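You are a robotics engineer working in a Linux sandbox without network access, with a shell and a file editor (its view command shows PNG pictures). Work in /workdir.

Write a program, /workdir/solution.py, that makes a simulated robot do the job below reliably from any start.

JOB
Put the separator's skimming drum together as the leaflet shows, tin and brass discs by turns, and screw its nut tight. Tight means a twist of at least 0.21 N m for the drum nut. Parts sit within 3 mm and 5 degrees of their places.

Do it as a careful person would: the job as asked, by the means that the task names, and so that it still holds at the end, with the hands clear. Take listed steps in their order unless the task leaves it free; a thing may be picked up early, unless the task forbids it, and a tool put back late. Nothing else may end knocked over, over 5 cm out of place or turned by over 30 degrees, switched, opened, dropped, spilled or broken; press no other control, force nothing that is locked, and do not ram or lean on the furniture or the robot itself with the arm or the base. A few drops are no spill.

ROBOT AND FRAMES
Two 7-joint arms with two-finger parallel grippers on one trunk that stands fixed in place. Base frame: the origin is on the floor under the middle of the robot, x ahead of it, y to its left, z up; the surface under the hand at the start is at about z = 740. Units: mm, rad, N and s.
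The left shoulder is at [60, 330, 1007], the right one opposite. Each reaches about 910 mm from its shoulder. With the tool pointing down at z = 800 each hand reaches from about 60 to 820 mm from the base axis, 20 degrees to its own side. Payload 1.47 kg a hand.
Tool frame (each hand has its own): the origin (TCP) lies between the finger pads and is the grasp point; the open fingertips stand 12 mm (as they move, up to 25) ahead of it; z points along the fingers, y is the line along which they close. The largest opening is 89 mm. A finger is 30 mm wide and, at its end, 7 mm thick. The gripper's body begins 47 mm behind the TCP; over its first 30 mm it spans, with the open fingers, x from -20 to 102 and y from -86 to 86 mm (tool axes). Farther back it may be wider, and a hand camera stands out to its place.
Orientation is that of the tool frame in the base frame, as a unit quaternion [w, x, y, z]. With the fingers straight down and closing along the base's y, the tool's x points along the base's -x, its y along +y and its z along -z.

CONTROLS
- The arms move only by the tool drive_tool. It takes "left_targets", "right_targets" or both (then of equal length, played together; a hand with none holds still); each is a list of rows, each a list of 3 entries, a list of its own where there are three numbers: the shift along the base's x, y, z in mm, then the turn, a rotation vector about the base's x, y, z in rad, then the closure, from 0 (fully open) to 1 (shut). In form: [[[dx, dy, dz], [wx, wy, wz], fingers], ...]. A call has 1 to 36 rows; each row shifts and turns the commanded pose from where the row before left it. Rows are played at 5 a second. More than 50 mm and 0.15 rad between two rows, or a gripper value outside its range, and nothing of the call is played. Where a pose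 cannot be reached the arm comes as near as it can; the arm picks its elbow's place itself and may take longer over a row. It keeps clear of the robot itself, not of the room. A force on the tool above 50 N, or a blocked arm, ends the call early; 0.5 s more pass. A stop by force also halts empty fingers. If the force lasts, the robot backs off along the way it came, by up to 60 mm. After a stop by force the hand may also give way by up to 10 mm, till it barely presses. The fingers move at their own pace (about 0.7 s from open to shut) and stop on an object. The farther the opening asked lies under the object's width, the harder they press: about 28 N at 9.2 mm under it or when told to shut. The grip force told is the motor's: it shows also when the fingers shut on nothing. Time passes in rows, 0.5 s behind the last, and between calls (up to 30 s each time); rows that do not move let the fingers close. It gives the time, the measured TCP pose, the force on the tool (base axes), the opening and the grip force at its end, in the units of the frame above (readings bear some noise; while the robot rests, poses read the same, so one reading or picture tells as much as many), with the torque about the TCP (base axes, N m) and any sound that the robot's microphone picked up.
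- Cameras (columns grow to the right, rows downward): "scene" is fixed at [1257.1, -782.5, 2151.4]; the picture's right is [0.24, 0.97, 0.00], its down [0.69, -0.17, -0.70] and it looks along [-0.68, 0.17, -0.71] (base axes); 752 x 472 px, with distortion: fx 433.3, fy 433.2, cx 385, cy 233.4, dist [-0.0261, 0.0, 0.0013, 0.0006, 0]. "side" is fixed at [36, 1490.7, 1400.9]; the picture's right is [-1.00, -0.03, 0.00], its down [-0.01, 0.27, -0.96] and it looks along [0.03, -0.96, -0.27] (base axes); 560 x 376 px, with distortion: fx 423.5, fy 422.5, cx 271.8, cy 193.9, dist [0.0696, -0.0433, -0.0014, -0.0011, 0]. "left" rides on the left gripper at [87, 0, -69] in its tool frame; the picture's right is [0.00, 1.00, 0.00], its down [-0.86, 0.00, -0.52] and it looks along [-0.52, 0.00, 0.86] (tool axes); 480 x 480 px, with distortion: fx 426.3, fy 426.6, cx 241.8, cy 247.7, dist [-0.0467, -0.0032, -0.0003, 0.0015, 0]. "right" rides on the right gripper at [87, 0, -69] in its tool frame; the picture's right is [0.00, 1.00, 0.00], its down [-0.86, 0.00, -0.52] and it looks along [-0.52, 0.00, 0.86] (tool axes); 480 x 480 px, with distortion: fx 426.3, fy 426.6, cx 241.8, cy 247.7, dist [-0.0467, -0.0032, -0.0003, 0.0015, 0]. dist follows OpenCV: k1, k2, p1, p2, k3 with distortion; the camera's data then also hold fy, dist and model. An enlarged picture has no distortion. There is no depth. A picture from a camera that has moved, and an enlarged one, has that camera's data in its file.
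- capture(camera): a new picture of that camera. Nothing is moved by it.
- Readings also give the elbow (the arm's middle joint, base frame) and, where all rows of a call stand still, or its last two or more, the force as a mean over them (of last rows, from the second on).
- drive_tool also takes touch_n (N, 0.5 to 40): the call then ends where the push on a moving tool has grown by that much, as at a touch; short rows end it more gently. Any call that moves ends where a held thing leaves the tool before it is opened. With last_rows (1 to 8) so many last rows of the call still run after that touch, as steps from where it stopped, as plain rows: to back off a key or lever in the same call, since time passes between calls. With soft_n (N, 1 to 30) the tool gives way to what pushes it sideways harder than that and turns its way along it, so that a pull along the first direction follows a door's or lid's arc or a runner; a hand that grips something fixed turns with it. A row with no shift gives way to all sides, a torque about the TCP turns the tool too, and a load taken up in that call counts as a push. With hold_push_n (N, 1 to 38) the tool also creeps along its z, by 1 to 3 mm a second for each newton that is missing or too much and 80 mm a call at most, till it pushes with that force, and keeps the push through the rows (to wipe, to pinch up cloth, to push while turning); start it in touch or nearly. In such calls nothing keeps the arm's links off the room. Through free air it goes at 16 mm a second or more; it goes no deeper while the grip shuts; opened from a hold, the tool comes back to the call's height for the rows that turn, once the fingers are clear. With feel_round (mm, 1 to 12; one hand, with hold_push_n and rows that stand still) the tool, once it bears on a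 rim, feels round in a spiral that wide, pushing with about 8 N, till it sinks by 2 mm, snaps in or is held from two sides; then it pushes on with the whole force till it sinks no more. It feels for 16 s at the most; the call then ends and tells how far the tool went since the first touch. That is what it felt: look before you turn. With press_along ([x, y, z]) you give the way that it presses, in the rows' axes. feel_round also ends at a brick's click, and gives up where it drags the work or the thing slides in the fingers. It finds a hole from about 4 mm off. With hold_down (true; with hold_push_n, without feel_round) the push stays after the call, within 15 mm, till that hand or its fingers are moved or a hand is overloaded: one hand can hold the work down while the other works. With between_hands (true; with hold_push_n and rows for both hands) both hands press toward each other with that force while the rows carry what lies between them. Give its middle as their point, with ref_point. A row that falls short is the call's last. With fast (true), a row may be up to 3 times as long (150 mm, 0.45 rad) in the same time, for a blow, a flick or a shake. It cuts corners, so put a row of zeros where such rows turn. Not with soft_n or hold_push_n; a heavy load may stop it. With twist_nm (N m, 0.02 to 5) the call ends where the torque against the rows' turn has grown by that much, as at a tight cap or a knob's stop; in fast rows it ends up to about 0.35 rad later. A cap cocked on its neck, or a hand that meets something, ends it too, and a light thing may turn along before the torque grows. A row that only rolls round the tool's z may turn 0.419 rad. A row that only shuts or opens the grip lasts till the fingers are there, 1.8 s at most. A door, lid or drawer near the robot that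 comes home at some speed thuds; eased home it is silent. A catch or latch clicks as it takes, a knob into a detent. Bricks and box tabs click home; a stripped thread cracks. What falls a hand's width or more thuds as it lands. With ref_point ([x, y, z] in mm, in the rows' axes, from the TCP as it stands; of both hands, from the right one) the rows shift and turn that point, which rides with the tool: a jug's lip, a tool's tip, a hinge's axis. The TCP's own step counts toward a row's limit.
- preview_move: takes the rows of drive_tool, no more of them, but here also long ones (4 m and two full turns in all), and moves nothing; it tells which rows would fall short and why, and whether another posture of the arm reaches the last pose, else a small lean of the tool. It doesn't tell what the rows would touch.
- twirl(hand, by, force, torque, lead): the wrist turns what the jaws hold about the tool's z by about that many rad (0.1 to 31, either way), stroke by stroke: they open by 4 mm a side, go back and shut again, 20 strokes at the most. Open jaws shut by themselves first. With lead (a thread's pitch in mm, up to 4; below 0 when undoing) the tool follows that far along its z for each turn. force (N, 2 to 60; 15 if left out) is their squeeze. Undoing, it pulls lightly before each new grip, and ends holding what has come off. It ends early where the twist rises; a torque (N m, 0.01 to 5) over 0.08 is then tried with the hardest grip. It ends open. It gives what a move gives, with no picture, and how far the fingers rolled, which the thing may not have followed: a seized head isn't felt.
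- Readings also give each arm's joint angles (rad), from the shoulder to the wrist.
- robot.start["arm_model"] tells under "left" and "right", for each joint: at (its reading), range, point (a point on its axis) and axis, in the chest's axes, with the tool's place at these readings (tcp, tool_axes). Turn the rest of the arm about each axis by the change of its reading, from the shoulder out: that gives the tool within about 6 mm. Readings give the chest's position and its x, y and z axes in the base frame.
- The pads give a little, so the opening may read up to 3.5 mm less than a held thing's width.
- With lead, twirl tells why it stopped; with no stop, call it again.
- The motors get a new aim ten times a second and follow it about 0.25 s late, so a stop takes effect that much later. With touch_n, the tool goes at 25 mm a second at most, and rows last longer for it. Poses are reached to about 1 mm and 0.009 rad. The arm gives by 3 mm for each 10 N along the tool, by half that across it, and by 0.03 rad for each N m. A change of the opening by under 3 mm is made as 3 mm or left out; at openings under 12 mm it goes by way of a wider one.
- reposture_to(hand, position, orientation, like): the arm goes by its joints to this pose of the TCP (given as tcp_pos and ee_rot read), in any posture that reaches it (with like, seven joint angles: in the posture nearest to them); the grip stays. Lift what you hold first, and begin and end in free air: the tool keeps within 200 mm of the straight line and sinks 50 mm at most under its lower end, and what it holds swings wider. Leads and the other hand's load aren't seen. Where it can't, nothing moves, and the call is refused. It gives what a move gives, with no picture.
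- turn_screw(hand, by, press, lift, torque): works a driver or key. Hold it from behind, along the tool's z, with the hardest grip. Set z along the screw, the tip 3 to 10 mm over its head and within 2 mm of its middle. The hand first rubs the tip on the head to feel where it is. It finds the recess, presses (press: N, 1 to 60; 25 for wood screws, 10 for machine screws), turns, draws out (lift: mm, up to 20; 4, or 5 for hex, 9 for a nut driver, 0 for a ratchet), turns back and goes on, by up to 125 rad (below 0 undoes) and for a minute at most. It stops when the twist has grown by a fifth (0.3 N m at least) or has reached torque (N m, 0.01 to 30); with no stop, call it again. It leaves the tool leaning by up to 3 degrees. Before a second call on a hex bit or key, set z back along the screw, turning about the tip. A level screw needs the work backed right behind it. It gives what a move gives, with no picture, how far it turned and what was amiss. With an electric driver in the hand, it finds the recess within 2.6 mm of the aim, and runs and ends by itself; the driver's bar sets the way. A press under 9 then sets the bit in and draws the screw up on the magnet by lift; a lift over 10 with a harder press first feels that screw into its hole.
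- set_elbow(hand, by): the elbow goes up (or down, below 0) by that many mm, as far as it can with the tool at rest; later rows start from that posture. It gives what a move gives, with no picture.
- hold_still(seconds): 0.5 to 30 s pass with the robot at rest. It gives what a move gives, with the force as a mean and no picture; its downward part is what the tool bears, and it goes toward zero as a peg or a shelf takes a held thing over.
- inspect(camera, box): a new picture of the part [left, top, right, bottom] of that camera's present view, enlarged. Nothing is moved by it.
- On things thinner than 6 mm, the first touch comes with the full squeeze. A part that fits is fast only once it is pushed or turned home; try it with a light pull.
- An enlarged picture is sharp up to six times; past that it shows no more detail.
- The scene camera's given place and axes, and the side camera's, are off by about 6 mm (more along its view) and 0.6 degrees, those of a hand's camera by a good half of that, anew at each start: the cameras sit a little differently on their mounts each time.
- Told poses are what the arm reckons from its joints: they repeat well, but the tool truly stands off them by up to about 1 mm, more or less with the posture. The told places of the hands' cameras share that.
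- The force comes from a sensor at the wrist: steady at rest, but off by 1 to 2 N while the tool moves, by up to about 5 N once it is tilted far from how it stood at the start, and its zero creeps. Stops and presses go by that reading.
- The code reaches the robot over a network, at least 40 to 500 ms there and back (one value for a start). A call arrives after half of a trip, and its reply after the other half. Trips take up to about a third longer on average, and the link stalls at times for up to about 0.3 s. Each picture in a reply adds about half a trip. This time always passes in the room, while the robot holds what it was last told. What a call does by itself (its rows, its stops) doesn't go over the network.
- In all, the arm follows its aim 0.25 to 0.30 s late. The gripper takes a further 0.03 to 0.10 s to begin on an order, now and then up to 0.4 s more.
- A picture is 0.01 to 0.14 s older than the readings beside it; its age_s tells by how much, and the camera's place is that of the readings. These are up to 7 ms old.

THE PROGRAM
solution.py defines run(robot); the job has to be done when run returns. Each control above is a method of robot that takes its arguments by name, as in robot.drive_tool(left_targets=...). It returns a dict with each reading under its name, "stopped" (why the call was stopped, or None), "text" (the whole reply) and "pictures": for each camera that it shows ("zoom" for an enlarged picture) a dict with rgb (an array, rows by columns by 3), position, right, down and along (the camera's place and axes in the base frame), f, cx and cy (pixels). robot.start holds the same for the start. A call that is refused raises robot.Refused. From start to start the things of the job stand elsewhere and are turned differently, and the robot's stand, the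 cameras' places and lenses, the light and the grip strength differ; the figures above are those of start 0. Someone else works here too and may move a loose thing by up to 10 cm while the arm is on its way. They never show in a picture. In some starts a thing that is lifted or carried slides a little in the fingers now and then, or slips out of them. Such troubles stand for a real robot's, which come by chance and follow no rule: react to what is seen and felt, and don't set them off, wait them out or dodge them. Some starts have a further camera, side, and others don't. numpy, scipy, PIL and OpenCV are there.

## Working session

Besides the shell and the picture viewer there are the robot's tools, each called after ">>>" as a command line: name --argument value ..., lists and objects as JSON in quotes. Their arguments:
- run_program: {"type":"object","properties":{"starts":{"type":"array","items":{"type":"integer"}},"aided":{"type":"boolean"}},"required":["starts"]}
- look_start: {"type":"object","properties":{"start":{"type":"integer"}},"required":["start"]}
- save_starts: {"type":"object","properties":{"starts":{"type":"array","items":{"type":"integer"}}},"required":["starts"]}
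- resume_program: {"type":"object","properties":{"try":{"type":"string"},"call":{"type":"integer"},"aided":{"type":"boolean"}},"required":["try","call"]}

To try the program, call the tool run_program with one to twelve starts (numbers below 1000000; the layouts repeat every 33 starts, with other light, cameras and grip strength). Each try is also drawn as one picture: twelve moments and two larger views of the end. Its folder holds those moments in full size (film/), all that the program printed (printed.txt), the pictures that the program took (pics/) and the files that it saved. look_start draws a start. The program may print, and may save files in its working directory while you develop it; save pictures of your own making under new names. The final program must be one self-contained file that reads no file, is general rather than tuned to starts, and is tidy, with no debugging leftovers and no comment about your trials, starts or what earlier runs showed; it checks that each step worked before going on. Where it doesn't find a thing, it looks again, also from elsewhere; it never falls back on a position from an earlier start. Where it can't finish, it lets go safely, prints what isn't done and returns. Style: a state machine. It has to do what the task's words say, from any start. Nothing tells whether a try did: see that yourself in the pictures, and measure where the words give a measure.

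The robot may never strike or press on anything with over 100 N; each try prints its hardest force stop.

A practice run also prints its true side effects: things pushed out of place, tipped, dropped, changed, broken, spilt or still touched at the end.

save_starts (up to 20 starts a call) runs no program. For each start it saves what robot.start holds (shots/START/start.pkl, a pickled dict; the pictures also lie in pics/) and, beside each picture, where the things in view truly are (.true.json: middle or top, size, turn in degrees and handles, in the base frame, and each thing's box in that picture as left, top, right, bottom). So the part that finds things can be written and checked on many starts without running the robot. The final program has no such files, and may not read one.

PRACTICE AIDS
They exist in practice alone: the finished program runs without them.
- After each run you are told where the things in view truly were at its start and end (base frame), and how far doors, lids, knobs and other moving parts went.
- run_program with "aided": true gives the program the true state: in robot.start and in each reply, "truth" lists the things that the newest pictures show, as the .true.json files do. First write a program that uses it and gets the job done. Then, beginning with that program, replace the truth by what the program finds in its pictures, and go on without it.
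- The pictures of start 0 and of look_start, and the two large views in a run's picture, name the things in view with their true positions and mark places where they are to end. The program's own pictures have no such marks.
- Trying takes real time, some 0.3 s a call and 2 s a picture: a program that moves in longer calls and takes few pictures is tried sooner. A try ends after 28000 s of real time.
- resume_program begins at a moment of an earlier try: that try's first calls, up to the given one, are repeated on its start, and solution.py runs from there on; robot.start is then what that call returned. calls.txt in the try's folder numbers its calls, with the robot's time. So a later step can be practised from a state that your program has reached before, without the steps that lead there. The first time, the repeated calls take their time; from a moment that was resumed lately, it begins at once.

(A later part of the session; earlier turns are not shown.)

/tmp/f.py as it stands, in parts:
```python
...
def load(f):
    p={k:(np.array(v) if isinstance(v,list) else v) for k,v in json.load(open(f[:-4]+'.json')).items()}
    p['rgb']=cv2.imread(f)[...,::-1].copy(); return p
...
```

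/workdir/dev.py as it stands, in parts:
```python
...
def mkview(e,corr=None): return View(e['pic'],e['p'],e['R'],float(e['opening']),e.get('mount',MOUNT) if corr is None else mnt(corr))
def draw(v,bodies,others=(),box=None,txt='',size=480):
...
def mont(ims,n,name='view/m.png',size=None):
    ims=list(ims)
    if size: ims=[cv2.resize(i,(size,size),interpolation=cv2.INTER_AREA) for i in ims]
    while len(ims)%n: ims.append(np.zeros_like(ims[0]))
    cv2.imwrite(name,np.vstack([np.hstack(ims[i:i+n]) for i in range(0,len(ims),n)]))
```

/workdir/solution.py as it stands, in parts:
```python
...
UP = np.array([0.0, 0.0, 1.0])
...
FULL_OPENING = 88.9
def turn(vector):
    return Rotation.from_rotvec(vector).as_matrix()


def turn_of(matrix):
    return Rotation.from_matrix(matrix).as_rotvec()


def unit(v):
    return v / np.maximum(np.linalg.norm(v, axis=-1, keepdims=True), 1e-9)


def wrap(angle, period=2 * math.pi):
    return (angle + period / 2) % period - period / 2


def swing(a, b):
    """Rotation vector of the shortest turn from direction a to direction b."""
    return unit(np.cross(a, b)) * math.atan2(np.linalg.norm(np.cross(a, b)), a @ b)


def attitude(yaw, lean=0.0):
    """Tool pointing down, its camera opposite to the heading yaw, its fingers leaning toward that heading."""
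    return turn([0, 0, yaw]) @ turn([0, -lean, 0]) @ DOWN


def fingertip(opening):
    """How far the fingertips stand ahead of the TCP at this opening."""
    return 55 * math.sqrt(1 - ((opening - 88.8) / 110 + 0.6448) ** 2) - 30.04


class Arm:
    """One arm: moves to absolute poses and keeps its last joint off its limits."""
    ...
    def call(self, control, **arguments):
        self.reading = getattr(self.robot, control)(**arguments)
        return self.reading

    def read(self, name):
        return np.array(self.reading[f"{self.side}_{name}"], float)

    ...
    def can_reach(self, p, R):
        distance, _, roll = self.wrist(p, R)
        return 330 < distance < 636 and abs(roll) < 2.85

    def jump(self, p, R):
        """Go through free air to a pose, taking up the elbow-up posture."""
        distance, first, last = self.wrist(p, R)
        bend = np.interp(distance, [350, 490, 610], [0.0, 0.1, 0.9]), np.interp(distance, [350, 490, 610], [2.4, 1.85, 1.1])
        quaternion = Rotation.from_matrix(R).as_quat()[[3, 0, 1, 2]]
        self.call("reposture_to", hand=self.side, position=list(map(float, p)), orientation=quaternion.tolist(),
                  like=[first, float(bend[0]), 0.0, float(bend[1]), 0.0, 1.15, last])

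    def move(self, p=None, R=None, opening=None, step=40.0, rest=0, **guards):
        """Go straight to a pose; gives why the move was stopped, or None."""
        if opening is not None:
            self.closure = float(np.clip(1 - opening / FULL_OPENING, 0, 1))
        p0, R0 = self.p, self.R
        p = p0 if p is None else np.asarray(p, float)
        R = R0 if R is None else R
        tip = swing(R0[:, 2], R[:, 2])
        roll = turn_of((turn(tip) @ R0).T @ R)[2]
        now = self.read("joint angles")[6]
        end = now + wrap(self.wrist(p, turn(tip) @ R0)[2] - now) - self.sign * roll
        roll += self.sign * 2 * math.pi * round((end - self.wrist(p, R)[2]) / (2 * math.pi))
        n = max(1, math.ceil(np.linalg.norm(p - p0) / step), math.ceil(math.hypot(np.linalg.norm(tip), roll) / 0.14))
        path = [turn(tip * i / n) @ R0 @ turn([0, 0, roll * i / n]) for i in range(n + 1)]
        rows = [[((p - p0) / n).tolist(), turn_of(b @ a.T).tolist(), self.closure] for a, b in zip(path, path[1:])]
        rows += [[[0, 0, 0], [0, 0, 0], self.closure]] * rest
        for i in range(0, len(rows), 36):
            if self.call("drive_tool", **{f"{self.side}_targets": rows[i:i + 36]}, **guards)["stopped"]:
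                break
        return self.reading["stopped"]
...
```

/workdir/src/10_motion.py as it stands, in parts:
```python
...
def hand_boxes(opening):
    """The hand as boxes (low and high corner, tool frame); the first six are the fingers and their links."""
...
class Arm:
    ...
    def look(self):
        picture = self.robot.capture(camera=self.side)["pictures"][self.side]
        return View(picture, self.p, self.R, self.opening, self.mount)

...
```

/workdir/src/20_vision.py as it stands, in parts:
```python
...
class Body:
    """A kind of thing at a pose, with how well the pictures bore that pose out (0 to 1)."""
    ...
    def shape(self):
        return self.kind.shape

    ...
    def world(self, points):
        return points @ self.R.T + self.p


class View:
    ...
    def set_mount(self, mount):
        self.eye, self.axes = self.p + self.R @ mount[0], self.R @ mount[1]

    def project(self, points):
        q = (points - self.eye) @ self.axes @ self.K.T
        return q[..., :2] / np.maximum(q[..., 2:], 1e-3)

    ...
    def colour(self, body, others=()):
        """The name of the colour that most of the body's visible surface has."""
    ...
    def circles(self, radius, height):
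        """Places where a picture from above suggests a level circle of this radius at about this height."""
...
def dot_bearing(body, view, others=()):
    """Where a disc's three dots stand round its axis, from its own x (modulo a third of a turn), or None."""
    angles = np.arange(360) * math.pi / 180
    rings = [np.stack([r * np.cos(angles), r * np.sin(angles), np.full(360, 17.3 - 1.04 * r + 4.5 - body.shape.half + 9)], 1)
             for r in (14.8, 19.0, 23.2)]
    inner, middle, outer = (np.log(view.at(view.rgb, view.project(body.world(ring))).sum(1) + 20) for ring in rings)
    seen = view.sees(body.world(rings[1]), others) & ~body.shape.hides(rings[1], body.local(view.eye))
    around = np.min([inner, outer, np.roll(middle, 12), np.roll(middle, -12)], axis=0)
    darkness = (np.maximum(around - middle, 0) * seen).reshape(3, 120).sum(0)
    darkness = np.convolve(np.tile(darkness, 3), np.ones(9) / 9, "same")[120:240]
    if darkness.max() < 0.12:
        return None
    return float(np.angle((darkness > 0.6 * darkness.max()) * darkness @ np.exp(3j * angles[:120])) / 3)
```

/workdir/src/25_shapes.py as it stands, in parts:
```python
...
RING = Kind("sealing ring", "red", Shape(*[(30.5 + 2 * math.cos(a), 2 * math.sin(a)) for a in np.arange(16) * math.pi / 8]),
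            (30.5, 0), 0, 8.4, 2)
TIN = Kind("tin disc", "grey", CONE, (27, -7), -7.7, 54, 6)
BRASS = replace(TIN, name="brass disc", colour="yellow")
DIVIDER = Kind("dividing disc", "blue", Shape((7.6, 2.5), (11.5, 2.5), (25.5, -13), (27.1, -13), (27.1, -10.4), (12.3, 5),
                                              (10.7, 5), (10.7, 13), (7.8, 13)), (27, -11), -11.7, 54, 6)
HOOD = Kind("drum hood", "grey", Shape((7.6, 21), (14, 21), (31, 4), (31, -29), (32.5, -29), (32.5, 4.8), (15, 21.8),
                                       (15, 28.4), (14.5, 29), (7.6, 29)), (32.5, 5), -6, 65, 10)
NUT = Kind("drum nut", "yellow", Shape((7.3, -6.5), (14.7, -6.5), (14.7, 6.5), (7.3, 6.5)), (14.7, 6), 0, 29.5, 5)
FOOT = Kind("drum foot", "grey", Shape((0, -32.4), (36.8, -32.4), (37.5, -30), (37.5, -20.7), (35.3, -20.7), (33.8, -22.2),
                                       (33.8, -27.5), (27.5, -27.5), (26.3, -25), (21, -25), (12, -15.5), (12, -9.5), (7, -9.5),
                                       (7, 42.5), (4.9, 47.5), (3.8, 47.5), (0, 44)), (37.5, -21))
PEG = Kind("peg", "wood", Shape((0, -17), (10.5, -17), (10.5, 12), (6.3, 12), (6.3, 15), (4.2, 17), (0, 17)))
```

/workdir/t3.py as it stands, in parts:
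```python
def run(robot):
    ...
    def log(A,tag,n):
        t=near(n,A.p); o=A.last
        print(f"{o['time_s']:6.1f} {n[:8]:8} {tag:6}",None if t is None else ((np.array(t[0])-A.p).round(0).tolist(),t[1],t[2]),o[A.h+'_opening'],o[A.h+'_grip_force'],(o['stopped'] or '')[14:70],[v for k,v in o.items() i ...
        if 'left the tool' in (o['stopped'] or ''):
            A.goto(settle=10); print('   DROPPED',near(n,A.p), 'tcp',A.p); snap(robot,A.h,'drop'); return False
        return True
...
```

```bash
cd /workdir; sed -i 's/17.3 - 1.04 \* r + 4.5 - body.shape.half + 9/30.8 - 1.04 * r - body.shape.half/' src/20_vision.py
cat >> src/25_shapes.py <<'EOF'
DISCS = (TIN, BRASS, DIVIDER)

# The leaflet's order, and the height of each part's middle over the middle of the foot.
STEPS = [(RING, -25.7), *[((TIN, BRASS)[i % 2], -13.7 + 3.85 * i) for i in range(7)], (DIVIDER, 17.2), (HOOD, 5.3), (NUT, 50.0)]
NUT_HOME = 41.0
SPINDLE_TOP = 47.5
BOARD = -48.0
TIGHT = 0.32
EOF
cat > src/30_plan.py <<'EOF'


def clearance(p, R, opening, points):
    """Least distance from the hand at a pose to the points, below 0 inside it."""
    boxes = hand_boxes(opening)
    q = ((points - p) @ R)[:, None]
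    gap = np.maximum(boxes[:, 0] - q, q - boxes[:, 1])
    return float((np.linalg.norm(np.maximum(gap, 0), axis=2) + np.minimum(gap.max(2), 0)).min(initial=100))


def corners(p, R, opening):
    boxes = hand_boxes(opening)
    picks = [(i, j, k) for i in (0, 1) for j in (0, 1) for k in (0, 1)]
    return np.concatenate([boxes[:, pick, (0, 1, 2)] for pick in picks]) @ R.T + p


def grip_point(body, R, floor, wall):
    """Where the TCP must be for the fingers to take the body with the hand turned as R."""
    kind = body.kind
    pinch = body.world(kind.band * UP) + wall * 28.3 * R[:, 1]
    low_side = -R[:, 0] * np.sign(R[2, 0])
    aside = min(7.0, 40 * abs(R[2, 0]))
    ends = pinch + (15 - aside) * low_side
    room = (ends[2] - abs(R[2, 1]) * (kind.width / 2 + 7) - floor) / max(-R[2, 2], 0.3)
    return pinch - aside * low_side + (min(kind.depth, room) - fingertip(kind.width)) * R[:, 2]


@dataclass
class Grasp:
    arm: Arm
    p: np.ndarray
    R: np.ndarray
    wall: int      # for the ring, the side of it that the fingers pinch; 0 for a grip across the part
    opening: float
EOF
cat > src/40_job.py <<'EOF'


class Job:
    """The state machine. Each state is a method that gives the next one."""

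    def __init__(self, robot):
        self.robot = robot
        self.arms = [Arm(robot, "left"), Arm(robot, "right")]
        self.arm = None            # the arm that is over the board
        self.foot = None
        self.loose = []            # parts that lie about
        self.pegs = []             # places of the pegs, from the foot
        self.dots = 0.0            # heading of the discs' dots
        self.step = 0
        self.tries = 0
        self.part = self.grasp = self.held = None

    # What is known of the scene

    @property
    def kind(self):
        return STEPS[self.step][0]

    @property
    def top(self):
        return self.foot.p + SPINDLE_TOP * UP

    @property
    def board(self):
        return self.foot.p[2] + BOARD

    def stack(self):
        return [Body(kind, self.foot.p + height * UP) for kind, height in STEPS[:self.step]]

    def bodies(self, but=None):
        return [b for b in (self.foot, *self.stack(), *self.loose, *(Body(PEG, self.foot.p + p) for p in self.pegs)) if b is not but]

    def room(self, p, R, opening, points):
        """The hand's clearance from the points and from the leaflet that leans behind the board."""
        tips = corners(p, R, opening)
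        leaflet = ((tips[:, 2] - self.board + 12) - (tips[:, 0] - self.foot.p[0] - 180)).min() / math.sqrt(2)
        return min(clearance(p, R, opening, points[np.linalg.norm(points - p, axis=1) < 190]), leaflet + 5)

    # Moving about

    def use(self, arm):
        """Make way for one arm over the board."""
        if self.arm not in (None, arm):
            self.park(self.arm)
        self.arm = arm

    def rise(self, arm):
        if self.foot is not None and arm.p[2] < self.top[2] + 40:
            arm.move([*arm.p[:2], self.top[2] + 45])

    def park(self, arm):
        self.rise(arm)
        place, R = arm.shoulder + [490, arm.sign * 70, -10], attitude(math.pi)
        if self.foot is not None:
            arm.move(place, R)
        if self.foot is None or abs(arm.read("joint angles")[2]) > 0.9 or np.linalg.norm(arm.p - place) > 10:
            arm.jump(place, R)

    def travel(self, p, R, **how):
        """Bring the working arm to a pose, passing over the spindle."""
        arm = self.arm
        if self.foot is not None and np.linalg.norm((p - arm.p)[:2]) + 100 * np.linalg.norm(turn_of(R @ arm.R.T)) > 25:
            self.rise(arm)
            if p[2] < self.top[2] + 35:
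                arm.move([*p[:2], self.top[2] + 45], R, **how)
        arm.move(p, R, rest=2, **how)
        return np.linalg.norm(arm.p - p) < 5

    def look_down(self, x, y, height):
        """A picture from straight above a spot, by the arm that is nearest to it."""
        arm = min(self.arms, key=lambda a: abs(a.shoulder[1] - y) - 80 * (a is self.arm))
        self.use(arm)
        R = attitude(math.pi, -0.54)
        p = np.array([x, y, height]) - R @ arm.mount[0]
        for _ in range(20):
            if not arm.can_reach(p, R):
                p[:2] += 15 * unit((arm.shoulder + [560, 0, 0] - p)[:2])
        self.travel(p, R, opening=FULL_OPENING)
        return arm.look()

    # Finding things

    def spot(self, view, kind, height):
        """The upright things of a kind in a picture from above, whose middles are at about this height."""
        radius, rim = kind.rim
        fits = [fit(Body(kind, p - rim * UP), [view], (3, 10, 0.02)) for p in view.circles(radius, height + rim)]
        return [b for b in fits if b.quality > 0.5 and view.colour(b) == kind.colour and abs(b.p[2] - height) < 30]

    def follow(self, body, view, doubt, others=()):
        """The body's pose in a new picture, or None if it is not there."""
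        found = fit(body, [view], doubt, others)
        if found.quality < 0.5 or view.colour(found, others) != body.kind.colour:
            return None
        if body.kind in DISCS:
            found.R = found.R @ turn((dot_bearing(found, view, others) or 0.0) * UP)
        return found

    def track_foot(self, view, others):
        found = fit(self.foot, [view], (2, 1, 0), [*self.stack(), *others])
        if found.quality > 0.45:
            self.foot.p[:2] = found.p[:2] + (found.p - view.eye)[:2] * (self.foot.p[2] - found.p[2]) / (found.p - view.eye)[2]
        return found.quality > 0.45

    def calibrate(self, arm):
        """Find how the camera sits on the hand, from views of the foot and a touch on its spindle."""
        self.use(arm)
        views = []
        for height, yaw in ((120, 180), (55, 100), (55, 180), (55, 260)):
            self.travel(self.top + height * UP, attitude(math.radians(yaw)), opening=FULL_OPENING)
            views.append(arm.look())
        marks, mount, foot = np.array([SPINDLE_TOP * UP, FOOT.rim[1] * UP]), arm.mount, self.foot.p.copy()

        def mounted(x):
            return mount[0] + x[:3], mount[1] @ turn(x[3:6])

        def misfit(x, pixels, touched):
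            errors = [x[:3] / 4, x[3:6] / 0.007, [(foot[2] + x[8] - touched) / 0.1 if touched else 0]]
            for view, seen in zip(views, pixels):
                view.set_mount(mounted(x))
                errors.append((view.project(foot + x[6:] + marks) - seen).ravel() * 1.5)
            return np.concatenate(errors)

        x, touched = np.zeros(9), None
        for doubt in ((6, 8, 0), (1.5, 1.5, 0), (0.7, 0.7, 0)):
            if doubt[0] < 1:
                self.travel(self.top + (fingertip(0) + 7) * UP, attitude(math.pi), opening=0)
                if arm.move(arm.p - 14 * UP, step=1.5, touch_n=2):
                    touched = arm.p[2] - fingertip(0) - SPINDLE_TOP
                arm.move(arm.p + 30 * UP)
            fits = [fit(Body(FOOT, foot + x[6:]), [view], doubt) for view in views]
            pixels = [view.project(b.p + marks) for view, b in zip(views, fits)]
            x = least_squares(misfit, x, args=(pixels, touched), loss="soft_l1").x
            error = np.abs(misfit(x, pixels, touched)[7:]).max()
            self.foot = Body(FOOT, foot + x[6:])
            if error > 8:
                return False
        arm.mount = mounted(x)
        return error < 4 and min(b.quality for b in fits) > 0.5

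    # The states

    def start(self):
        for arm in self.arms:
            self.park(arm)
        return self.find_foot

    def find_foot(self):
        for x, y in ((660, 30), (660, 230), (660, -200), (500, -100), (500, 150)):
            feet = self.spot(self.look_down(x, y, 1160), FOOT, 800)
            if feet:
                self.foot = Body(FOOT, max(feet, key=lambda b: b.quality).p)
                if all(self.calibrate(arm) or self.calibrate(arm) for arm in self.arms):
                    return self.survey
        return self.give_up

    def survey(self):
        found = []
        for side in (-140, 140):
            view = self.look_down(self.foot.p[0] + 85, self.foot.p[1] + side, self.board + 400)
            for kind, height in ((RING, 10), (TIN, 23), (BRASS, 23), (DIVIDER, 27), (HOOD, 29), (NUT, 7)):
                found += [b for b in (self.follow(b, view, (1, 2, 0.02)) for b in self.spot(view, kind, self.board + height)) if b]
        self.loose = []
        for body in sorted(found, key=lambda b: -b.quality):
            if all(np.linalg.norm((body.p - b.p)[:2]) > 0.8 * (body.shape.radius + b.shape.radius) for b in (self.foot, *self.loose)):
                self.loose.append(body)
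        discs = [b for b in self.loose if b.kind in DISCS]
        if self.step == 0 and discs:
            self.pegs = [np.array([*(b.p - self.foot.p)[:2], BOARD + 17]) for b in discs]
            headings = np.array([math.atan2(b.R[1, 0], b.R[0, 0]) for b in discs])
            self.dots = min(headings, key=lambda h: np.abs(wrap(headings - h, 2 * math.pi / 3)).sum())
        return self.choose

    def choose(self):
        """Choose the next part and how to take it."""
        self.tries += 1
        if self.tries > 8:
            return self.give_up
        parts = [b for b in self.loose if b.kind is self.kind]
        for self.part in sorted(parts, key=lambda b: np.linalg.norm(b.p - self.foot.p)):
            self.grasp = self.plan(self.part)
            if self.grasp:
                return self.approach
        return self.survey

    def plan(self, body):
        """The best way to take a body such that it can then be put on the spindle."""
        kind = body.kind
        points = np.concatenate([b.world(b.shape.surface) for b in self.bodies(but=body)])
        opening = min(kind.width + (12 if kind is RING else 16), FULL_OPENING)
        upright = turn(swing(UP, body.axis))
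        best, least = None, math.inf
        for arm in self.arms:
            far = np.linalg.norm((body.p - arm.shoulder)[:2])
            for lean in (0, -0.12, 0.12, -0.24, 0.24, -0.36, 0.36, -0.48):
                for yaw in np.radians(np.arange(0, 360, 15)):
                    R = upright @ attitude(yaw, lean)
                    for wall in (-1, 1) if kind is RING else (0,):
                        p = grip_point(body, R, self.board + 1, wall)
                        cost = far / 100 + 10 * abs(lean) + 0.3 * abs(yaw - math.pi)
                        if cost > least or not (arm.can_reach(p, R) and arm.can_reach(p + 70 * UP, R)):
                            continue
                        held = replace(body, p=(body.p - p) @ R, R=R.T @ body.R)
                        if self.fitting_pose(arm, held, R) is None:
                            continue
                        room = self.room(p, R, opening, points)
                        cost += max(0, 14 - room) ** 2 / 25
                        if room > 1 and cost < least:
                            best, least = Grasp(arm, p, R, wall, opening), cost
        return best

    def fitting_pose(self, arm, held, R):
        """The hand's pose with the held part in its place, turned as little as may be from R; None if out of reach."""
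        R = turn(swing(R @ held.axis, UP)) @ R
        turns = np.radians(np.arange(-180, 180, 15))
        if held.kind in DISCS:
            dot = R @ held.R[:, 0]
            turns = wrap(self.dots - math.atan2(dot[1], dot[0]) + np.radians([0, 120, 240]))
        for yaw in sorted(turns, key=abs):
            turned = turn(yaw * UP) @ R
            p = self.foot.p + STEPS[self.step][1] * UP - turned @ held.p
            if all(arm.can_reach(p + [0, 0, z], turned) for z in (0, 90)):
                return p, turned
        return None

    def approach(self):
        """Come down over the part in stages, and see at each that it is still where it was."""
        grasp = self.grasp
        self.use(grasp.arm)
        for height in (max(self.top[2] + 35 - grasp.p[2], 70), self.part.shape.half - self.kind.band + 18):
            self.travel(grasp.p + height * UP, grasp.R, opening=grasp.opening)
            seen = self.follow(self.part, self.arm.look(), (3, 3, 0.03), self.bodies(but=self.part))
            if seen is None:
                return self.survey
            moved = np.linalg.norm(seen.p - self.part.p)
            self.part.p, self.part.R = seen.p, seen.R
            grasp.p = grip_point(self.part, grasp.R, self.board + 1, grasp.wall)
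            if moved > (6 if height >= 70 else 2):
                return self.choose
        return self.grip

    def grip(self):
        arm, grasp, kind = self.arm, self.grasp, self.kind
        arm.move([*grasp.p[:2], arm.p[2]], grasp.R)
        if kind is RING:
            arm.move(grasp.p + 5 * UP, touch_n=4)
            arm.move(grasp.p - 5 * UP, step=1, touch_n=2)
            arm.move(arm.p + 0.4 * UP, opening=0, rest=3)
        else:
            if arm.move(grasp.p, rest=2, touch_n=4) and arm.p[2] > grasp.p[2] + 3:
                arm.move(arm.p + 40 * UP)
                return self.choose
            arm.move(opening=kind.width - 9.5, rest=3)
        if abs(arm.opening - kind.width) > 4.5:
            arm.move(opening=grasp.opening, rest=2)
            arm.move(arm.p + 40 * UP)
            return self.choose
        self.held = replace(self.part, p=(self.part.p - arm.p) @ arm.R, R=arm.R.T @ self.part.R)
        self.loose.remove(self.part)
        return self.carry

    def holding(self):
        return self.arm.read("grip_force") > 6 and abs(self.arm.opening - self.kind.width) < 5

    def in_hand(self):
        return replace(self.held, p=self.arm.p + self.arm.R @ self.held.p, R=self.arm.R @ self.held.R)

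    def check_held(self, view):
        """Measure how the part sits in the fingers; gives how far it has slid, or None if it is not seen there."""
        seen = self.follow(self.in_hand(), view, (2.5, 2.5, 0.07))
        if seen is None:
            return None
        before, self.held = self.held, replace(seen, p=(seen.p - view.p) @ view.R, R=view.R.T @ seen.R)
        return np.linalg.norm(self.held.p - before.p) + 20 * np.linalg.norm(self.held.axis - before.axis)

    def over_spindle(self, gap):
        """The hand's pose with the held part this far over the spindle."""
        p, R = self.fitting_pose(self.arm, self.held, self.arm.R)
        return p + (SPINDLE_TOP + gap + self.held.shape.half - STEPS[self.step][1]) * UP, R

    def carry(self):
        """Lift the part and bring it beside the spindle's top, where the camera sees both."""
        arm = self.arm
        p, R = self.over_spindle(12)
        arm.move(arm.p + 30 * UP, step=15)
        if self.holding():
            arm.move([*arm.p[:2], p[2]], step=25)
        if self.holding():
            arm.move(p - 40 * unit(R[:, 0] * [1, 1, 0]), R, step=30, rest=2)
        if not self.holding():
            return self.lost
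        view = arm.look()
        if self.check_held(view) is None:
            return self.lost
        self.track_foot(view, [self.in_hand()])
        return self.align

    def align(self):
        arm = self.arm
        for _ in range(4):
            p, R = self.over_spindle(6)
            arm.move(p, R, step=15, rest=2)
            slid = self.check_held(arm.look()) if self.holding() else None
            if slid is None:
                return self.lost
            if slid < 1.0:
                break
        return self.insert

    def insert(self):
        """Lower the part along the spindle, giving way to what is felt sideways."""
        arm, kind = self.arm, self.kind
        p, R = self.fitting_pose(arm, self.held, arm.R)
        points = self.foot.world(FOOT.shape.surface)
        while clearance(p, R, kind.width, points) < 2 and p[2] < arm.p[2]:
            p[2] += 1
        aim = p - 2 * UP * (kind is not RING)
        for _ in range(2):
            if np.abs(aim - arm.p)[:2].max() > 0.6:
                arm.move([*aim[:2], arm.p[2]], R, rest=1)
        free = arm.read("force")
        for _ in range(7):
            arm.move(aim, R, step=4, rest=1, touch_n=5)
            if not self.holding():
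                return self.lost
            if arm.p[2] < p[2] + 2.5:
                return self.release
            push = (arm.read("force") - free)[:2]
            if np.linalg.norm(push) > 1:
                aim[:2] += unit(push) * min(0.5 + 0.15 * np.linalg.norm(push), 1.5)
            arm.move([*aim[:2], arm.p[2] + 1.5], R, rest=1)
        self.tries += 1
        return self.carry if self.tries < 8 else self.give_up

    def release(self):
        arm = self.arm
        arm.move(opening=self.kind.width + (6 if self.kind is RING else 10), rest=2)
        self.held = None
        arm.move([*arm.p[:2], self.top[2] + 45], rest=2)
        return self.check

    def check(self):
        """See that the part sits in its place."""
        arm = self.arm
        if self.kind is RING:
            self.travel(self.top + 45 * UP, arm.R, opening=60)
        view = arm.look()
        place = Body(self.kind, self.foot.p + STEPS[self.step][1] * UP)
        self.track_foot(view, [place])
        place.p[:2] = self.foot.p[:2]
        seen = self.follow(place, view, (1.5, 1.5, 0.04), [self.foot])
        if seen is None or np.linalg.norm(seen.p - place.p) > 2.5 or seen.tilt > 0.08:
            return self.lost
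        if self.kind is NUT:
            return self.screw
        self.step, self.tries = self.step + 1, 0
        return self.choose

    def lost(self):
        return self.give_up

    def screw(self):
        """Run the nut down and tighten it, looking between the runs how far it has come."""
        arm = self.arm
        nut = Body(NUT, self.foot.p + STEPS[-1][1] * UP)
        tight = False
        for _ in range(12):
            self.travel(self.top + 45 * UP, attitude(math.pi), opening=NUT.width + 14)
            view = arm.look()
            self.track_foot(view, [nut])
            nut = self.follow(nut, view, (1.5, 3, 0.03), [self.foot])
            if nut is None:
                return self.lost
            if tight and nut.p[2] < self.foot.p[2] + NUT_HOME + 1.5:
                self.step += 1
                return self.finish
            p = np.array([*self.foot.p[:2], nut.p[2] - 3 + fingertip(NUT.width)])
            arm.move(p + 12 * UP, rest=1)
            arm.move(p, rest=2, touch_n=4)
            stopped = arm.call("twirl", hand=arm.side, by=14, force=15, torque=TIGHT, lead=1.5)["stopped"]
            tight = "torque" in (stopped or "")
            nut.p[2] += arm.p[2] - p[2]
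            arm.move(opening=NUT.width + 14, rest=1)
            arm.move([*arm.p[:2], self.top[2] + 45])
        return self.give_up

    def give_up(self):
        print("Not done:", ", ".join(kind.name for kind, _ in STEPS[self.step:]), "and tightening the nut")
        return self.finish

    def finish(self):
        if self.arm:
            self.park(self.arm)


def run(robot):
    state = Job(robot).start
    while state:
        state = state()
EOF
cat > devhook.py <<'EOF'


# ---------------- development hook
import pickle, functools, traceback
np.set_printoptions(precision=1,suppress=True,linewidth=200)
_LOG=[]; _TXT=[]; _S={'state':'','truth':[],'t':0,'n':0}
def _say(*a): _TXT.append('%4d %6.1f '%(_S['n'],_S['t'])+' '.join(str(x) for x in a))
def _true(b):
    c=[t for t in _S['truth'] or [] if t['name']==b.kind.name]
    if not c: return ''
    t=min(c,key=lambda t:np.linalg.norm(np.array(t['centre'])-b.p))
    return 'err %s (tilt %s yaw %s)'%(b.p-t['centre'],t['tilt'],t['yaw'])
class _Rec:
    def __init__(s,r): s._r=r; s.start=r.start; s.Refused=r.Refused
    def __getattr__(s,k):
        f=getattr(s._r,k)
        def g(**a):
            o=f(**a); _S['n']+=1; _S['t']=o.get('time_s',_S['t']); _S['last']=o
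            if 'truth' in o: _S['truth']=o['truth']
            h=a.get('hand') or ('left' if 'left_targets' in a else 'right')
            snd=[v for kk,v in o.items() if 'sound' in kk or 'heard' in kk]
            if k!='capture' and (o['stopped'] or snd or 'out of reach' in o['text'] or 'touch_n' in a or k=='twirl'):
                _say('   ',k,h,o[h+'_tcp_pos'],'F',o[h+'_force'],'w',o[h+'_opening'],'gf',o[h+'_grip_force'],(o['stopped'] or '')[:90],snd or '','OOR' if 'out of reach' in o['text'] else '')
            return o
        return g
_look=Arm.look
def _look2(s):
    v=_look(s); v.n=len(_LOG)
    _LOG.append(dict(tag=_S['state'],step=_S.get('step'),side=s.side,pic=_S['last']['pictures'][s.side],p=s.p,R=s.R,opening=s.opening,mount=s.mount,truth=_S['last'].get('truth'),t=_S['t'],call=_S['n'],fits=[]))
    return v
Arm.look=_look2
_fit=fit
def fit(body,views,doubt,others=()):
    b=_fit(body,views,doubt,others)
    if doubt[1]<10:
        _LOG[views[0].n]['fits'].append((b.kind.name,body.p.copy(),body.R.copy(),b.p.copy(),b.R.copy(),b.quality,doubt,[(o.kind.name,o.p.copy(),o.R.copy()) for o in others]))
        if _S['state'] not in('survey','find_foot'): _say('  pic',views[0].n,b.kind.name,b.p,'d',b.p-body.p,'tilt %.1f q %.2f'%(math.degrees(b.tilt),b.quality),views[0].colour(b,others),_true(b))
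    return b
def run(robot):
    job=Job(_Rec(robot)); state=job.start
    try:
        while state:
            _S['state']=state.__name__; _S['step']=job.step
            _say(state.__name__.upper(),job.step,'try',job.tries)
            nxt=state(); n=state.__name__
            if n=='find_foot' and job.foot:
                _say('  foot',job.foot.p,_true(job.foot),[a.mount[0] for a in job.arms])
            if n=='survey':
                _say('  loose',[(b.kind.name[:7],b.p.round().astype(int).tolist(),round(b.quality,2),round(math.degrees(b.tilt))) for b in job.loose],'dots %.1f'%math.degrees(job.dots))
            if n=='choose' and job.grasp:
                g=job.grasp; _say('  grasp',g.arm.side,g.p,'z',(g.R[:,2]*100).round(),'x',(g.R[:,0]*100).round(),g.wall)
            if n in('lost','give_up'): print(n,job.step,_S['t'])
            state=nxt
    except Exception:
        _say(traceback.format_exc()); print(traceback.format_exc()[-600:])
    print('step',job.step)
    pickle.dump(_LOG,open('log.pkl','wb')); open('trace.txt','w').write('\n'.join(_TXT)+'\n')
EOF
cat > mk.sh <<'EOF'
#!/bin/bash
cd /workdir; if [ "$1" = final ]; then cat src/[0-9]*.py > solution.py; else cat src/[0-9]*.py devhook.py > solution.py; fi; python3 -m py_compile solution.py && wc -l solution.py
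EOF
chmod +x mk.sh; ./mk.sh
```

```text
899 solution.py
```

>>> run_program --starts '[0]' --aided true

```text
start 0: the program ran to its end; ended at 87 s after 45 calls; force stops 0; side effects: drum ring is still touched; picture: runs/021_start0/film.png
truly, at the start (base frame, mm): sealing ring middle [730.0, 130.0, 762.0], turned -90.0 degrees; tin disc middle [555.0, 125.0, 775.0], turned -90.0 degrees; brass disc middle [555.0, -105.0, 775.0], turned -90.0 degrees; tin disc middle [555.0, 215.0, 775.0], turned -90.0 degrees; brass disc middle [555.0, -195.0, 775.0], turned -90.0 degrees; tin disc middle [640.0, 125.0, 775.0], turned -90.0 degrees; brass disc middle [640.0, -105.0, 775.0], turned -90.0 degrees; tin disc middle [640.0, 215.0, 775.0], turned -90.0 degrees; dividing disc middle [640.0, -195.0, 779.0], turned -90.0 degrees; drum hood middle [730.0, -110.0, 781.0], turned -90.0 degrees; drum nut middle [765.0, -19.0, 758.0], turned 151.0 degrees; drum foot middle [600.0, 10.0, 800.0], turned -90.0 degrees; drying board middle [640.0, 10.0, 763.0], turned -90.0 degrees
truly, at the end (base frame, mm): sealing ring middle [552.0, 371.0, 974.0], turned -88.0 degrees; tin disc middle [555.0, 125.0, 775.0], turned -90.0 degrees; brass disc middle [555.0, -105.0, 775.0], turned -90.0 degrees; tin disc middle [555.0, 215.0, 775.0], turned -90.0 degrees; brass disc middle [555.0, -195.0, 775.0], turned -90.0 degrees; tin disc middle [640.0, 125.0, 775.0], turned -90.0 degrees; brass disc middle [640.0, -105.0, 775.0], turned -90.0 degrees; tin disc middle [640.0, 215.0, 775.0], turned -90.0 degrees; dividing disc middle [640.0, -195.0, 779.0], turned -90.0 degrees; drum hood middle [730.0, -110.0, 781.0], turned -90.0 degrees; drum nut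 middle [765.0, -19.0, 758.0], turned 151.0 degrees; key dish middle [765.0, 740.0, 856.0], turned -77.0 degrees; yellow t-shirt middle [643.0, 319.0, 572.0], its own corners (two of the hem, then the upper outer ends) [[564.0, 315.0, 541.0], [636.0, 323.0, 541.0], [692.0, 221.0, 541.0], [588.0, 396.0, 541.0]], the middle of its top edge [727.0, 297.0, 545.0], 21% lying open; drum foot middle [600.0, 10.0, 800.0], turned -90.0 degrees
lost 0 82.7
Not done: sealing ring, tin disc, brass disc, tin disc, brass disc, tin disc, brass disc, tin disc, dividing disc, drum hood, drum nut and tightening the nut
give_up 0 82.7
step 0
```

```bash
cd /workdir; cat runs/021_start0/trace.txt | cut -c1-420; cat > vp.py <<'EOF'
from dev import *
KINDS={k.name:k for k in (RING,TIN,BRASS,DIVIDER,HOOD,NUT,FOOT,PEG)}
def show(run,idx,zoom=False):
    log=pickle.load(open(f'runs/{run}/log.pkl','rb')); ims=[]
    for i in idx:
        e=log[i]; v=mkview(e)
        fs=e['fits'][-14:]; bs=[Body(KINDS[f[0]],f[3],f[4]) for f in fs]
        if e['tag']=='find_foot': bs=bs[-1:]
        ims.append(draw(v,bs,txt=f"{i} {e['tag']} "+' '.join('%.2f'%f[5] for f in fs[:3]),box=(bs[0].p,bs[0].shape.radius*1.7) if zoom and bs else None))
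    return ims
if __name__=='__main__':
    ims=[]
    for a in sys.argv[2:]:
        run,idx=a.split(':'); z=idx.endswith('z'); ims+=show(run,[int(i) for i in idx.rstrip('z').split(',')],z)
    mont(ims,int(sys.argv[1]))
EOF
python3 vp.py 4 021_start0:-4,-3,-2,-1
```

```text
   0    0.0 START 0 try 0
   2    7.0 FIND_FOOT 0 try 0
  15   32.0     drive_tool left [599.7, 9.7, 871.6] F [-0.1, -0.1, 0.2] w 0.0 gf 22.8 stopped in row 10 (left hand): the force on the tool changed by as much as was asked; the   
  28   58.4     drive_tool right [600.0, 9.8, 872.0] F [-0.6, -0.5, 0.4] w 0.0 gf 22.0 stopped in row 10 (right hand): the force on the tool changed by as much as was asked; the  
  29   59.6   foot [600.1   9.9 800.3] err [ 0.1 -0.1  0.3] (tilt 0 yaw -90.0) [array([ 83.7,  -1.1, -65.1]), array([ 84.1,  -3.3, -66.5])]
  29   59.6 SURVEY 0 try 0
  34   68.6   loose [('tin dis', [555, 216, 777], 0.95, 1), ('brass d', [554, -195, 774], 0.95, 0), ('sealing', [730, 131, 762], 0.95, 0), ('tin dis', [640, 216, 776], 0.92, 0), ('drum nu', [764, -18, 760], 0.92, 0), ('brass d', [639, -105, 774], 0.91, 0), ('tin dis', [640, 126, 776], 0.91, 0), ('brass d', [554, -105, 775], 0.91, 0), ('tin dis', [555, 126, 776], 0.88, 0), ('dividin', [639, -196, 779], 0.86, 0), ('dru
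  34   68.6 CHOOSE 0 try 0
  34   68.6   grasp left [729.9 159.2 785. ] z [   0.    0. -100.] x [100.  -0.   0.] -1
  34   68.6 APPROACH 0 try 1
  36   72.2   pic 11 sealing ring [730.1 129.8 763.3] d [ 0.2 -1.2  1.1] tilt 0.7 q 0.91 red err [ 0.1 -0.2  1.3] (tilt 0 yaw -90.0)
  38   74.2   pic 12 sealing ring [729.9 129.6 762.8] d [-0.2 -0.2 -0.6] tilt 0.5 q 0.74 red err [-0.1 -0.4  0.8] (tilt 0 yaw -90.0)
  38   74.2 GRIP 0 try 1
  40   77.1     drive_tool left [730.5, 157.9, 790.3] F [0.3, -0.2, -0.2] w 20.7 gf 0.2   
  41   79.4     drive_tool left [730.4, 157.7, 784.7] F [-0.2, 0.3, 0.4] w 20.7 gf 0.0 stopped in row 8 (left hand): the force on the tool changed by as much as was asked; the c  
  42   81.4 CARRY 0 try 1
  43   82.7 LOST 0 try 1
  43   82.7 GIVE_UP 0 try 1
  43   82.7 FINISH 0 try 1
```

View /workdir/view/m.png

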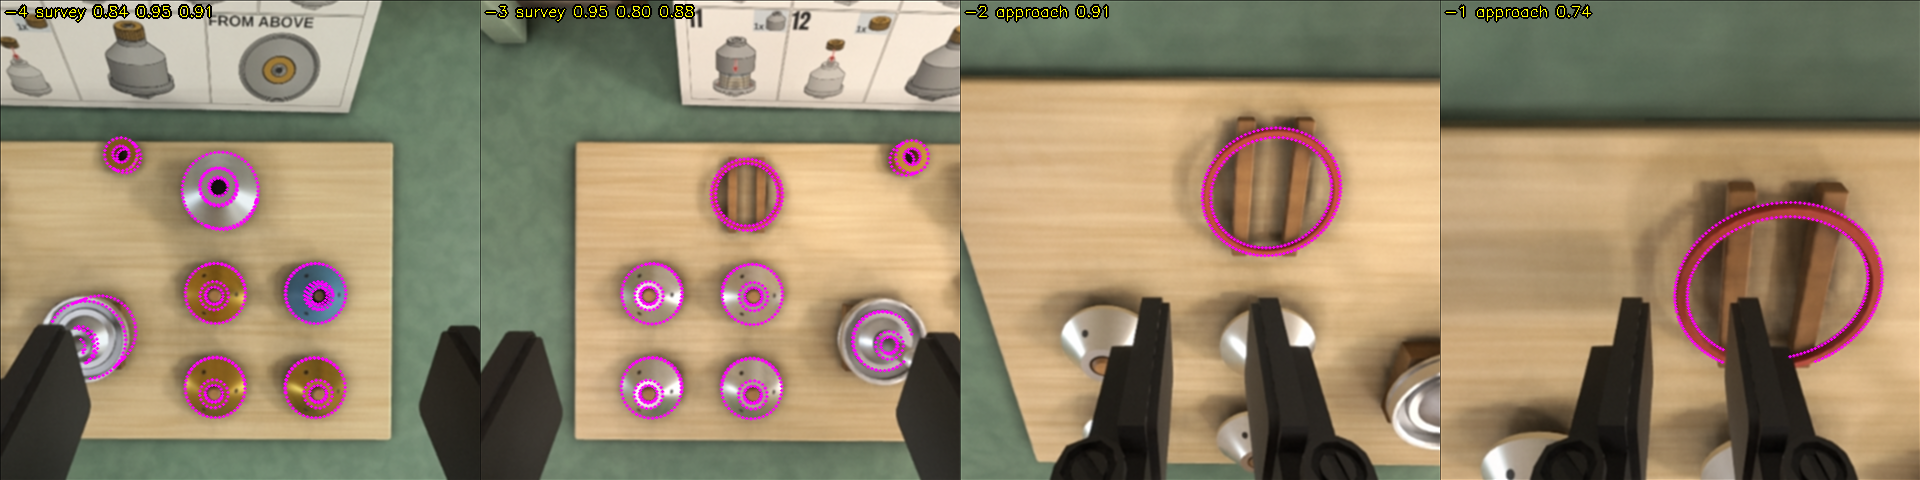

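```bash
cd /workdir; python3 - <<'EOF'
s=open('devhook.py').read()
s=s.replace("or 'touch_n' in a or k=='twirl'):","or 'touch_n' in a or k=='twirl' or _S['state'] in('grip','carry','insert')):")
s=s.replace("(o['stopped'] or '')[:90]","(o['stopped'] or '').replace('the force on the tool changed by as much as was asked','TOUCH')[:90].split('; the')[0].replace('stopped in ','')")
open('devhook.py','w').write(s)
s=open('src/40_job.py').read()
s=s.replace('''        return self.arm.read("grip_force") > 6 and abs(self.arm.opening - self.kind.width) < 5
''','''        return self.arm.read("grip_force") > 6 and abs(self.arm.opening - self.kind.width) < 6.5
''').replace("if abs(arm.opening - kind.width) > 4.5:","if not self.holding():")
open('src/40_job.py','w').write(s)
EOF
./mk.sh
```

```text
899 solution.py
```

>>> run_program --starts '[0]' --aided true

```text
start 0: the program ran to its end; ended at 104 s after 54 calls; force stops 0; side effects: none; picture: runs/022_start0/film.png
truly, at the start (base frame, mm): sealing ring middle [730.0, 130.0, 762.0], turned -90.0 degrees; tin disc middle [555.0, 125.0, 775.0], turned -90.0 degrees; brass disc middle [555.0, -105.0, 775.0], turned -90.0 degrees; tin disc middle [555.0, 215.0, 775.0], turned -90.0 degrees; brass disc middle [555.0, -195.0, 775.0], turned -90.0 degrees; tin disc middle [640.0, 125.0, 775.0], turned -90.0 degrees; brass disc middle [640.0, -105.0, 775.0], turned -90.0 degrees; tin disc middle [640.0, 215.0, 775.0], turned -90.0 degrees; dividing disc middle [640.0, -195.0, 779.0], turned -90.0 degrees; drum hood middle [730.0, -110.0, 781.0], turned -90.0 degrees; drum nut middle [765.0, -19.0, 758.0], turned 151.0 degrees; drum foot middle [600.0, 10.0, 800.0], turned -90.0 degrees;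 drying board middle [640.0, 10.0, 763.0], turned -90.0 degrees
truly, at the end (base frame, mm): sealing ring middle [600.0, 10.0, 774.0], turned -92.0 degrees; tin disc middle [555.0, 125.0, 775.0], turned -90.0 degrees; brass disc middle [555.0, -105.0, 775.0], turned -90.0 degrees; tin disc middle [555.0, 215.0, 775.0], turned -90.0 degrees; brass disc middle [555.0, -195.0, 775.0], turned -90.0 degrees; tin disc middle [640.0, 125.0, 775.0], turned -90.0 degrees; brass disc middle [640.0, -105.0, 775.0], turned -90.0 degrees; tin disc middle [640.0, 215.0, 775.0], turned -90.0 degrees; dividing disc middle [640.0, -195.0, 779.0], turned -90.0 degrees; drum hood middle [730.0, -110.0, 781.0], turned -90.0 degrees; drum nut middle [765.0, -19.0, 758.0], turned 151.0 degrees; key dish middle [765.0, 740.0, 856.0], turned -77.0 degrees; yellow t-shirt middle [643.0, 319.0, 572.0], its own corners (two of the hem, then the upper outer ends) [[564.0, 315.0, 541.0], [636.0, 323.0, 541.0], [692.0, 221.0, 541.0], [588.0, 396.0, 541.0]], the middle of its top edge [727.0, 297.0, 545.0], 21% lying open
lost 0 100.3
Not done: sealing ring, tin disc, brass disc, tin disc, brass disc, tin disc, brass disc, tin disc, dividing disc, drum hood, drum nut and tightening the nut
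give_up 0 100.3
step 0
```

```bash
cd /workdir; tail -n +14 runs/022_start0/trace.txt | cut -c1-220; python3 vp.py 3 022_start0:-3,-2,-1
```

```text
  39   77.7     drive_tool left [729.3, 157.6, 810.5] F [0.1, -0.1, -0.3] w 20.4 gf 0.0   
  40   79.1     drive_tool left [729.1, 157.4, 795.1] F [0.0, -0.1, -0.2] w 20.4 gf 0.0   
  41   81.9     drive_tool left [729.3, 157.5, 785.6] F [0.0, 0.2, 0.3] w 20.4 gf 0.0   
  42   83.7     drive_tool left [729.2, 157.5, 785.7] F [0.0, 0.0, 0.2] w 8.4 gf 28.1   
  42   83.7 CARRY 0 try 1
  43   84.9     drive_tool left [728.9, 157.8, 816.0] F [0.3, 0.1, -0.3] w 8.4 gf 27.8   
  44   86.5     drive_tool left [729.1, 156.8, 879.5] F [-0.2, 0.3, -0.1] w 8.4 gf 27.5   
  45   89.0     drive_tool left [559.4, 38.6, 880.0] F [0.2, -0.1, -0.1] w 8.4 gf 28.0   
  46   89.0   pic 13 sealing ring [559.1   9.4 862.1] d [-0.6 -0.9  0. ] tilt 0.7 q 0.65 red err [-0.9 -0.6  6.1] (tilt 1 yaw -91.0)
  46   89.0   pic 13 drum foot [599.1   9.5 805.6] d [-1.  -0.5  5.2] tilt 0.0 q 0.85 grey err [-0.9 -0.5  5.6] (tilt 0 yaw -90.0)
  46   89.0 ALIGN 0 try 1
  48   92.1   pic 14 sealing ring [598.    8.5 856.4] d [-0.1 -0.  -0.1] tilt 0.6 q 0.70 red err [-1.  -0.5  5.4] (tilt 1 yaw -91.0)
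  48   92.1 INSERT 0 try 1
  49   95.8     drive_tool left [597.8, 37.4, 848.3] F [0.0, 0.0, 0.1] w 8.4 gf 28.0   
  49   95.8 RELEASE 0 try 1
  51   99.0 CHECK 0 try 1
  53  100.3   pic 15 drum foot [598.9   8.9 805.4] d [1.3 0.5 5. ] tilt 0.0 q 0.77 grey err [-1.1 -0.1  5.4] (tilt 0 yaw -90.0)
  53  100.3   pic 15 sealing ring [597.4  10.5 777.1] d [1.  1.7 2.5] tilt 3.6 q 0.55 red err [-2.6  0.5  3.1] (tilt 0 yaw -92.0)
  53  100.3 LOST 0 try 1
  53  100.3 GIVE_UP 0 try 1
  53  100.3 FINISH 0 try 1
```

View /workdir/view/m.png

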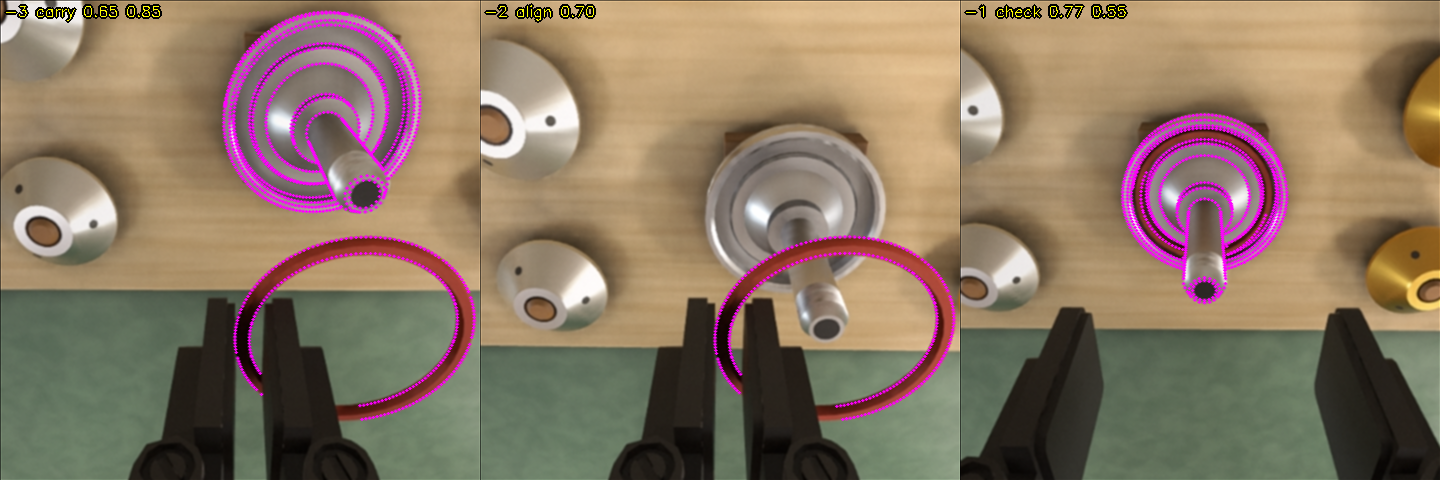

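```bash
cd /workdir; head -n 13 runs/022_start0/trace.txt | cut -c1-260; sed -n 38,46p runs/021_start0/calls.txt; python3 - <<'EOF'
import pickle
for r in('021','022'):
    log=pickle.load(open(f'/workdir/runs/{r}_start0/log.pkl','rb'))
    for e in log[:9]: print(e['side'],e['p'],[(f[3].round(1).tolist(),round(f[5],2)) for f in e['fits']])
EOF
```

```text
   0    0.0 START 0 try 0
   2    7.0 FIND_FOOT 0 try 0
  15   32.2     drive_tool left [599.1, 9.6, 871.4] F [-0.6, 0.9, 2.4] w 0.0 gf 22.8   
  28   58.9     drive_tool right [599.3, 10.2, 872.1] F [-0.6, -0.2, -0.2] w 0.0 gf 23.3 row 10 (right hand): TOUCH  
  29   60.6   foot [600.1  10.  800.4] err [ 0.1 -0.   0.4] (tilt 0 yaw -90.0) [array([ 83.1,  -1. , -69.8]), array([ 83.9,  -3.1, -67.1])]
  29   60.6 SURVEY 0 try 0
  34   70.6   loose [('sealing', [726, 130, 765], 0.97, 0), ('tin dis', [551, 215, 780], 0.96, 0), ('tin dis', [636, 125, 779], 0.95, 0), ('drum nu', [761, -19, 762], 0.95, 0), ('brass d', [554, -195, 774], 0.94, 0), ('tin dis', [636, 215, 779], 0.92, 0), ('br
  34   70.6 CHOOSE 0 try 0
  34   70.6   grasp left [726.1 158.3 788.3] z [   1.    0. -100.] x [100.  -0.   1.] -1
  34   70.6 APPROACH 0 try 1
  36   74.2   pic 11 sealing ring [729.5 129.5 768.2] d [ 3.5 -0.6  2.7] tilt 0.6 q 0.94 red err [-0.5 -0.5  6.2] (tilt 0 yaw -90.0)
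  38   76.3   pic 12 sealing ring [729.3 129.4 767.6] d [-0.2 -0.  -0.6] tilt 0.7 q 0.76 red err [-0.7 -0.6  5.6] (tilt 0 yaw -90.0)
  38   76.3 GRIP 0 try 1
38 74.5 s capture
39 75.7 s drive_tool
40 77.1 s drive_tool
41 79.4 s drive_tool
42 81.4 s drive_tool
43 82.7 s drive_tool
44 84.0 s drive_tool
45 87.2 s drive_tool
left [ 622.2   30.  1057.5] []
left [601.    8.5 973.1] [([603.4, 8.4, 804.9], 0.7), ([600.0, 10.0, 805.1], 0.71), ([599.8, 10.0, 805.3], 0.71)]
left [600.2   8.6 908.1] [([598.9, 6.5, 804.8], 0.87), ([599.8, 9.8, 805.1], 0.88), ([599.8, 10.1, 805.2], 0.88)]
left [601.7   9.1 908. ] [([603.4, 8.9, 805.0], 0.8), ([600.2, 10.4, 805.3], 0.8), ([600.0, 10.4, 805.4], 0.79)]
left [600.3   9.1 907.7] [([601.8, 13.2, 805.0], 0.85), ([599.8, 10.4, 805.3], 0.86), ([599.8, 10.1, 805.4], 0.85)]
right [599.7   9.2 967.7] [([604.6, 6.4, 803.3], 0.73), ([600.5, 9.9, 803.7], 0.73), ([600.2, 9.9, 803.7], 0.74)]
right [598.9   9.9 902.2] [([597.3, 5.4, 803.1], 0.89), ([600.1, 9.8, 803.6], 0.89), ([600.1, 10.1, 803.5], 0.89)]
right [600.9  10.  902.5] [([604.3, 6.2, 803.3], 0.8), ([600.4, 9.8, 803.8], 0.81), ([600.1, 9.8, 803.8], 0.81)]
right [599.4  10.  902.1] [([604.3, 13.3, 803.2], 0.89), ([600.1, 10.1, 803.7], 0.89), ([600.1, 9.8, 803.6], 0.89)]
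left [ 622.4   29.8 1056.9] []
left [600.6   9.4 972. ] [([603.6, 8.6, 804.8], 0.7), ([600.0, 9.7, 805.4], 0.7), ([599.5, 9.7, 805.7], 0.71)]
left [599.6   9.2 907.4] [([599.1, 6.4, 804.8], 0.86), ([599.6, 9.7, 805.6], 0.88), ([599.5, 10.3, 805.6], 0.88)]
left [599.5   8.8 907.1] [([603.1, 8.5, 805.3], 0.8), ([599.9, 9.6, 806.0], 0.81), ([599.3, 9.5, 806.0], 0.81)]
left [598.7   9.1 907.5] [([600.9, 12.9, 804.9], 0.85), ([599.4, 10.0, 805.7], 0.88), ([599.3, 9.4, 805.7], 0.89)]
right [599.6   9.4 974. ] [([604.5, 6.5, 803.2], 0.73), ([600.4, 10.0, 803.3], 0.73), ([600.1, 10.0, 803.3], 0.74)]
right [599.4   9.6 909. ] [([597.4, 5.3, 803.0], 0.89), ([600.2, 9.7, 803.1], 0.9), ([600.1, 10.0, 803.2], 0.9)]
right [599.4   9.1 908.6] [([604.4, 6.5, 803.2], 0.82), ([600.5, 10.0, 803.4], 0.82), ([600.2, 9.9, 803.4], 0.82)]
right [599.3  10.5 908.5] [([604.3, 13.6, 803.1], 0.88), ([600.1, 10.3, 803.3], 0.88), ([600.1, 10.1, 803.3], 0.88)]
```

```bash
cd /workdir; cat > solution.py <<'EOF'
def run(robot):
    o=robot.start
    print(o['left_tcp_pos'],o['left_opening'],o['left_grip_force'])
    for i in range(3):
        o=robot.drive_tool(left_targets=[[[0,0,15],[0,0,0],1]]*2)
        print(o['left_tcp_pos'],o['left_opening'],o['left_grip_force'],o['stopped'])
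    robot.capture(camera='left')
EOF
```

```text
(no output)
```

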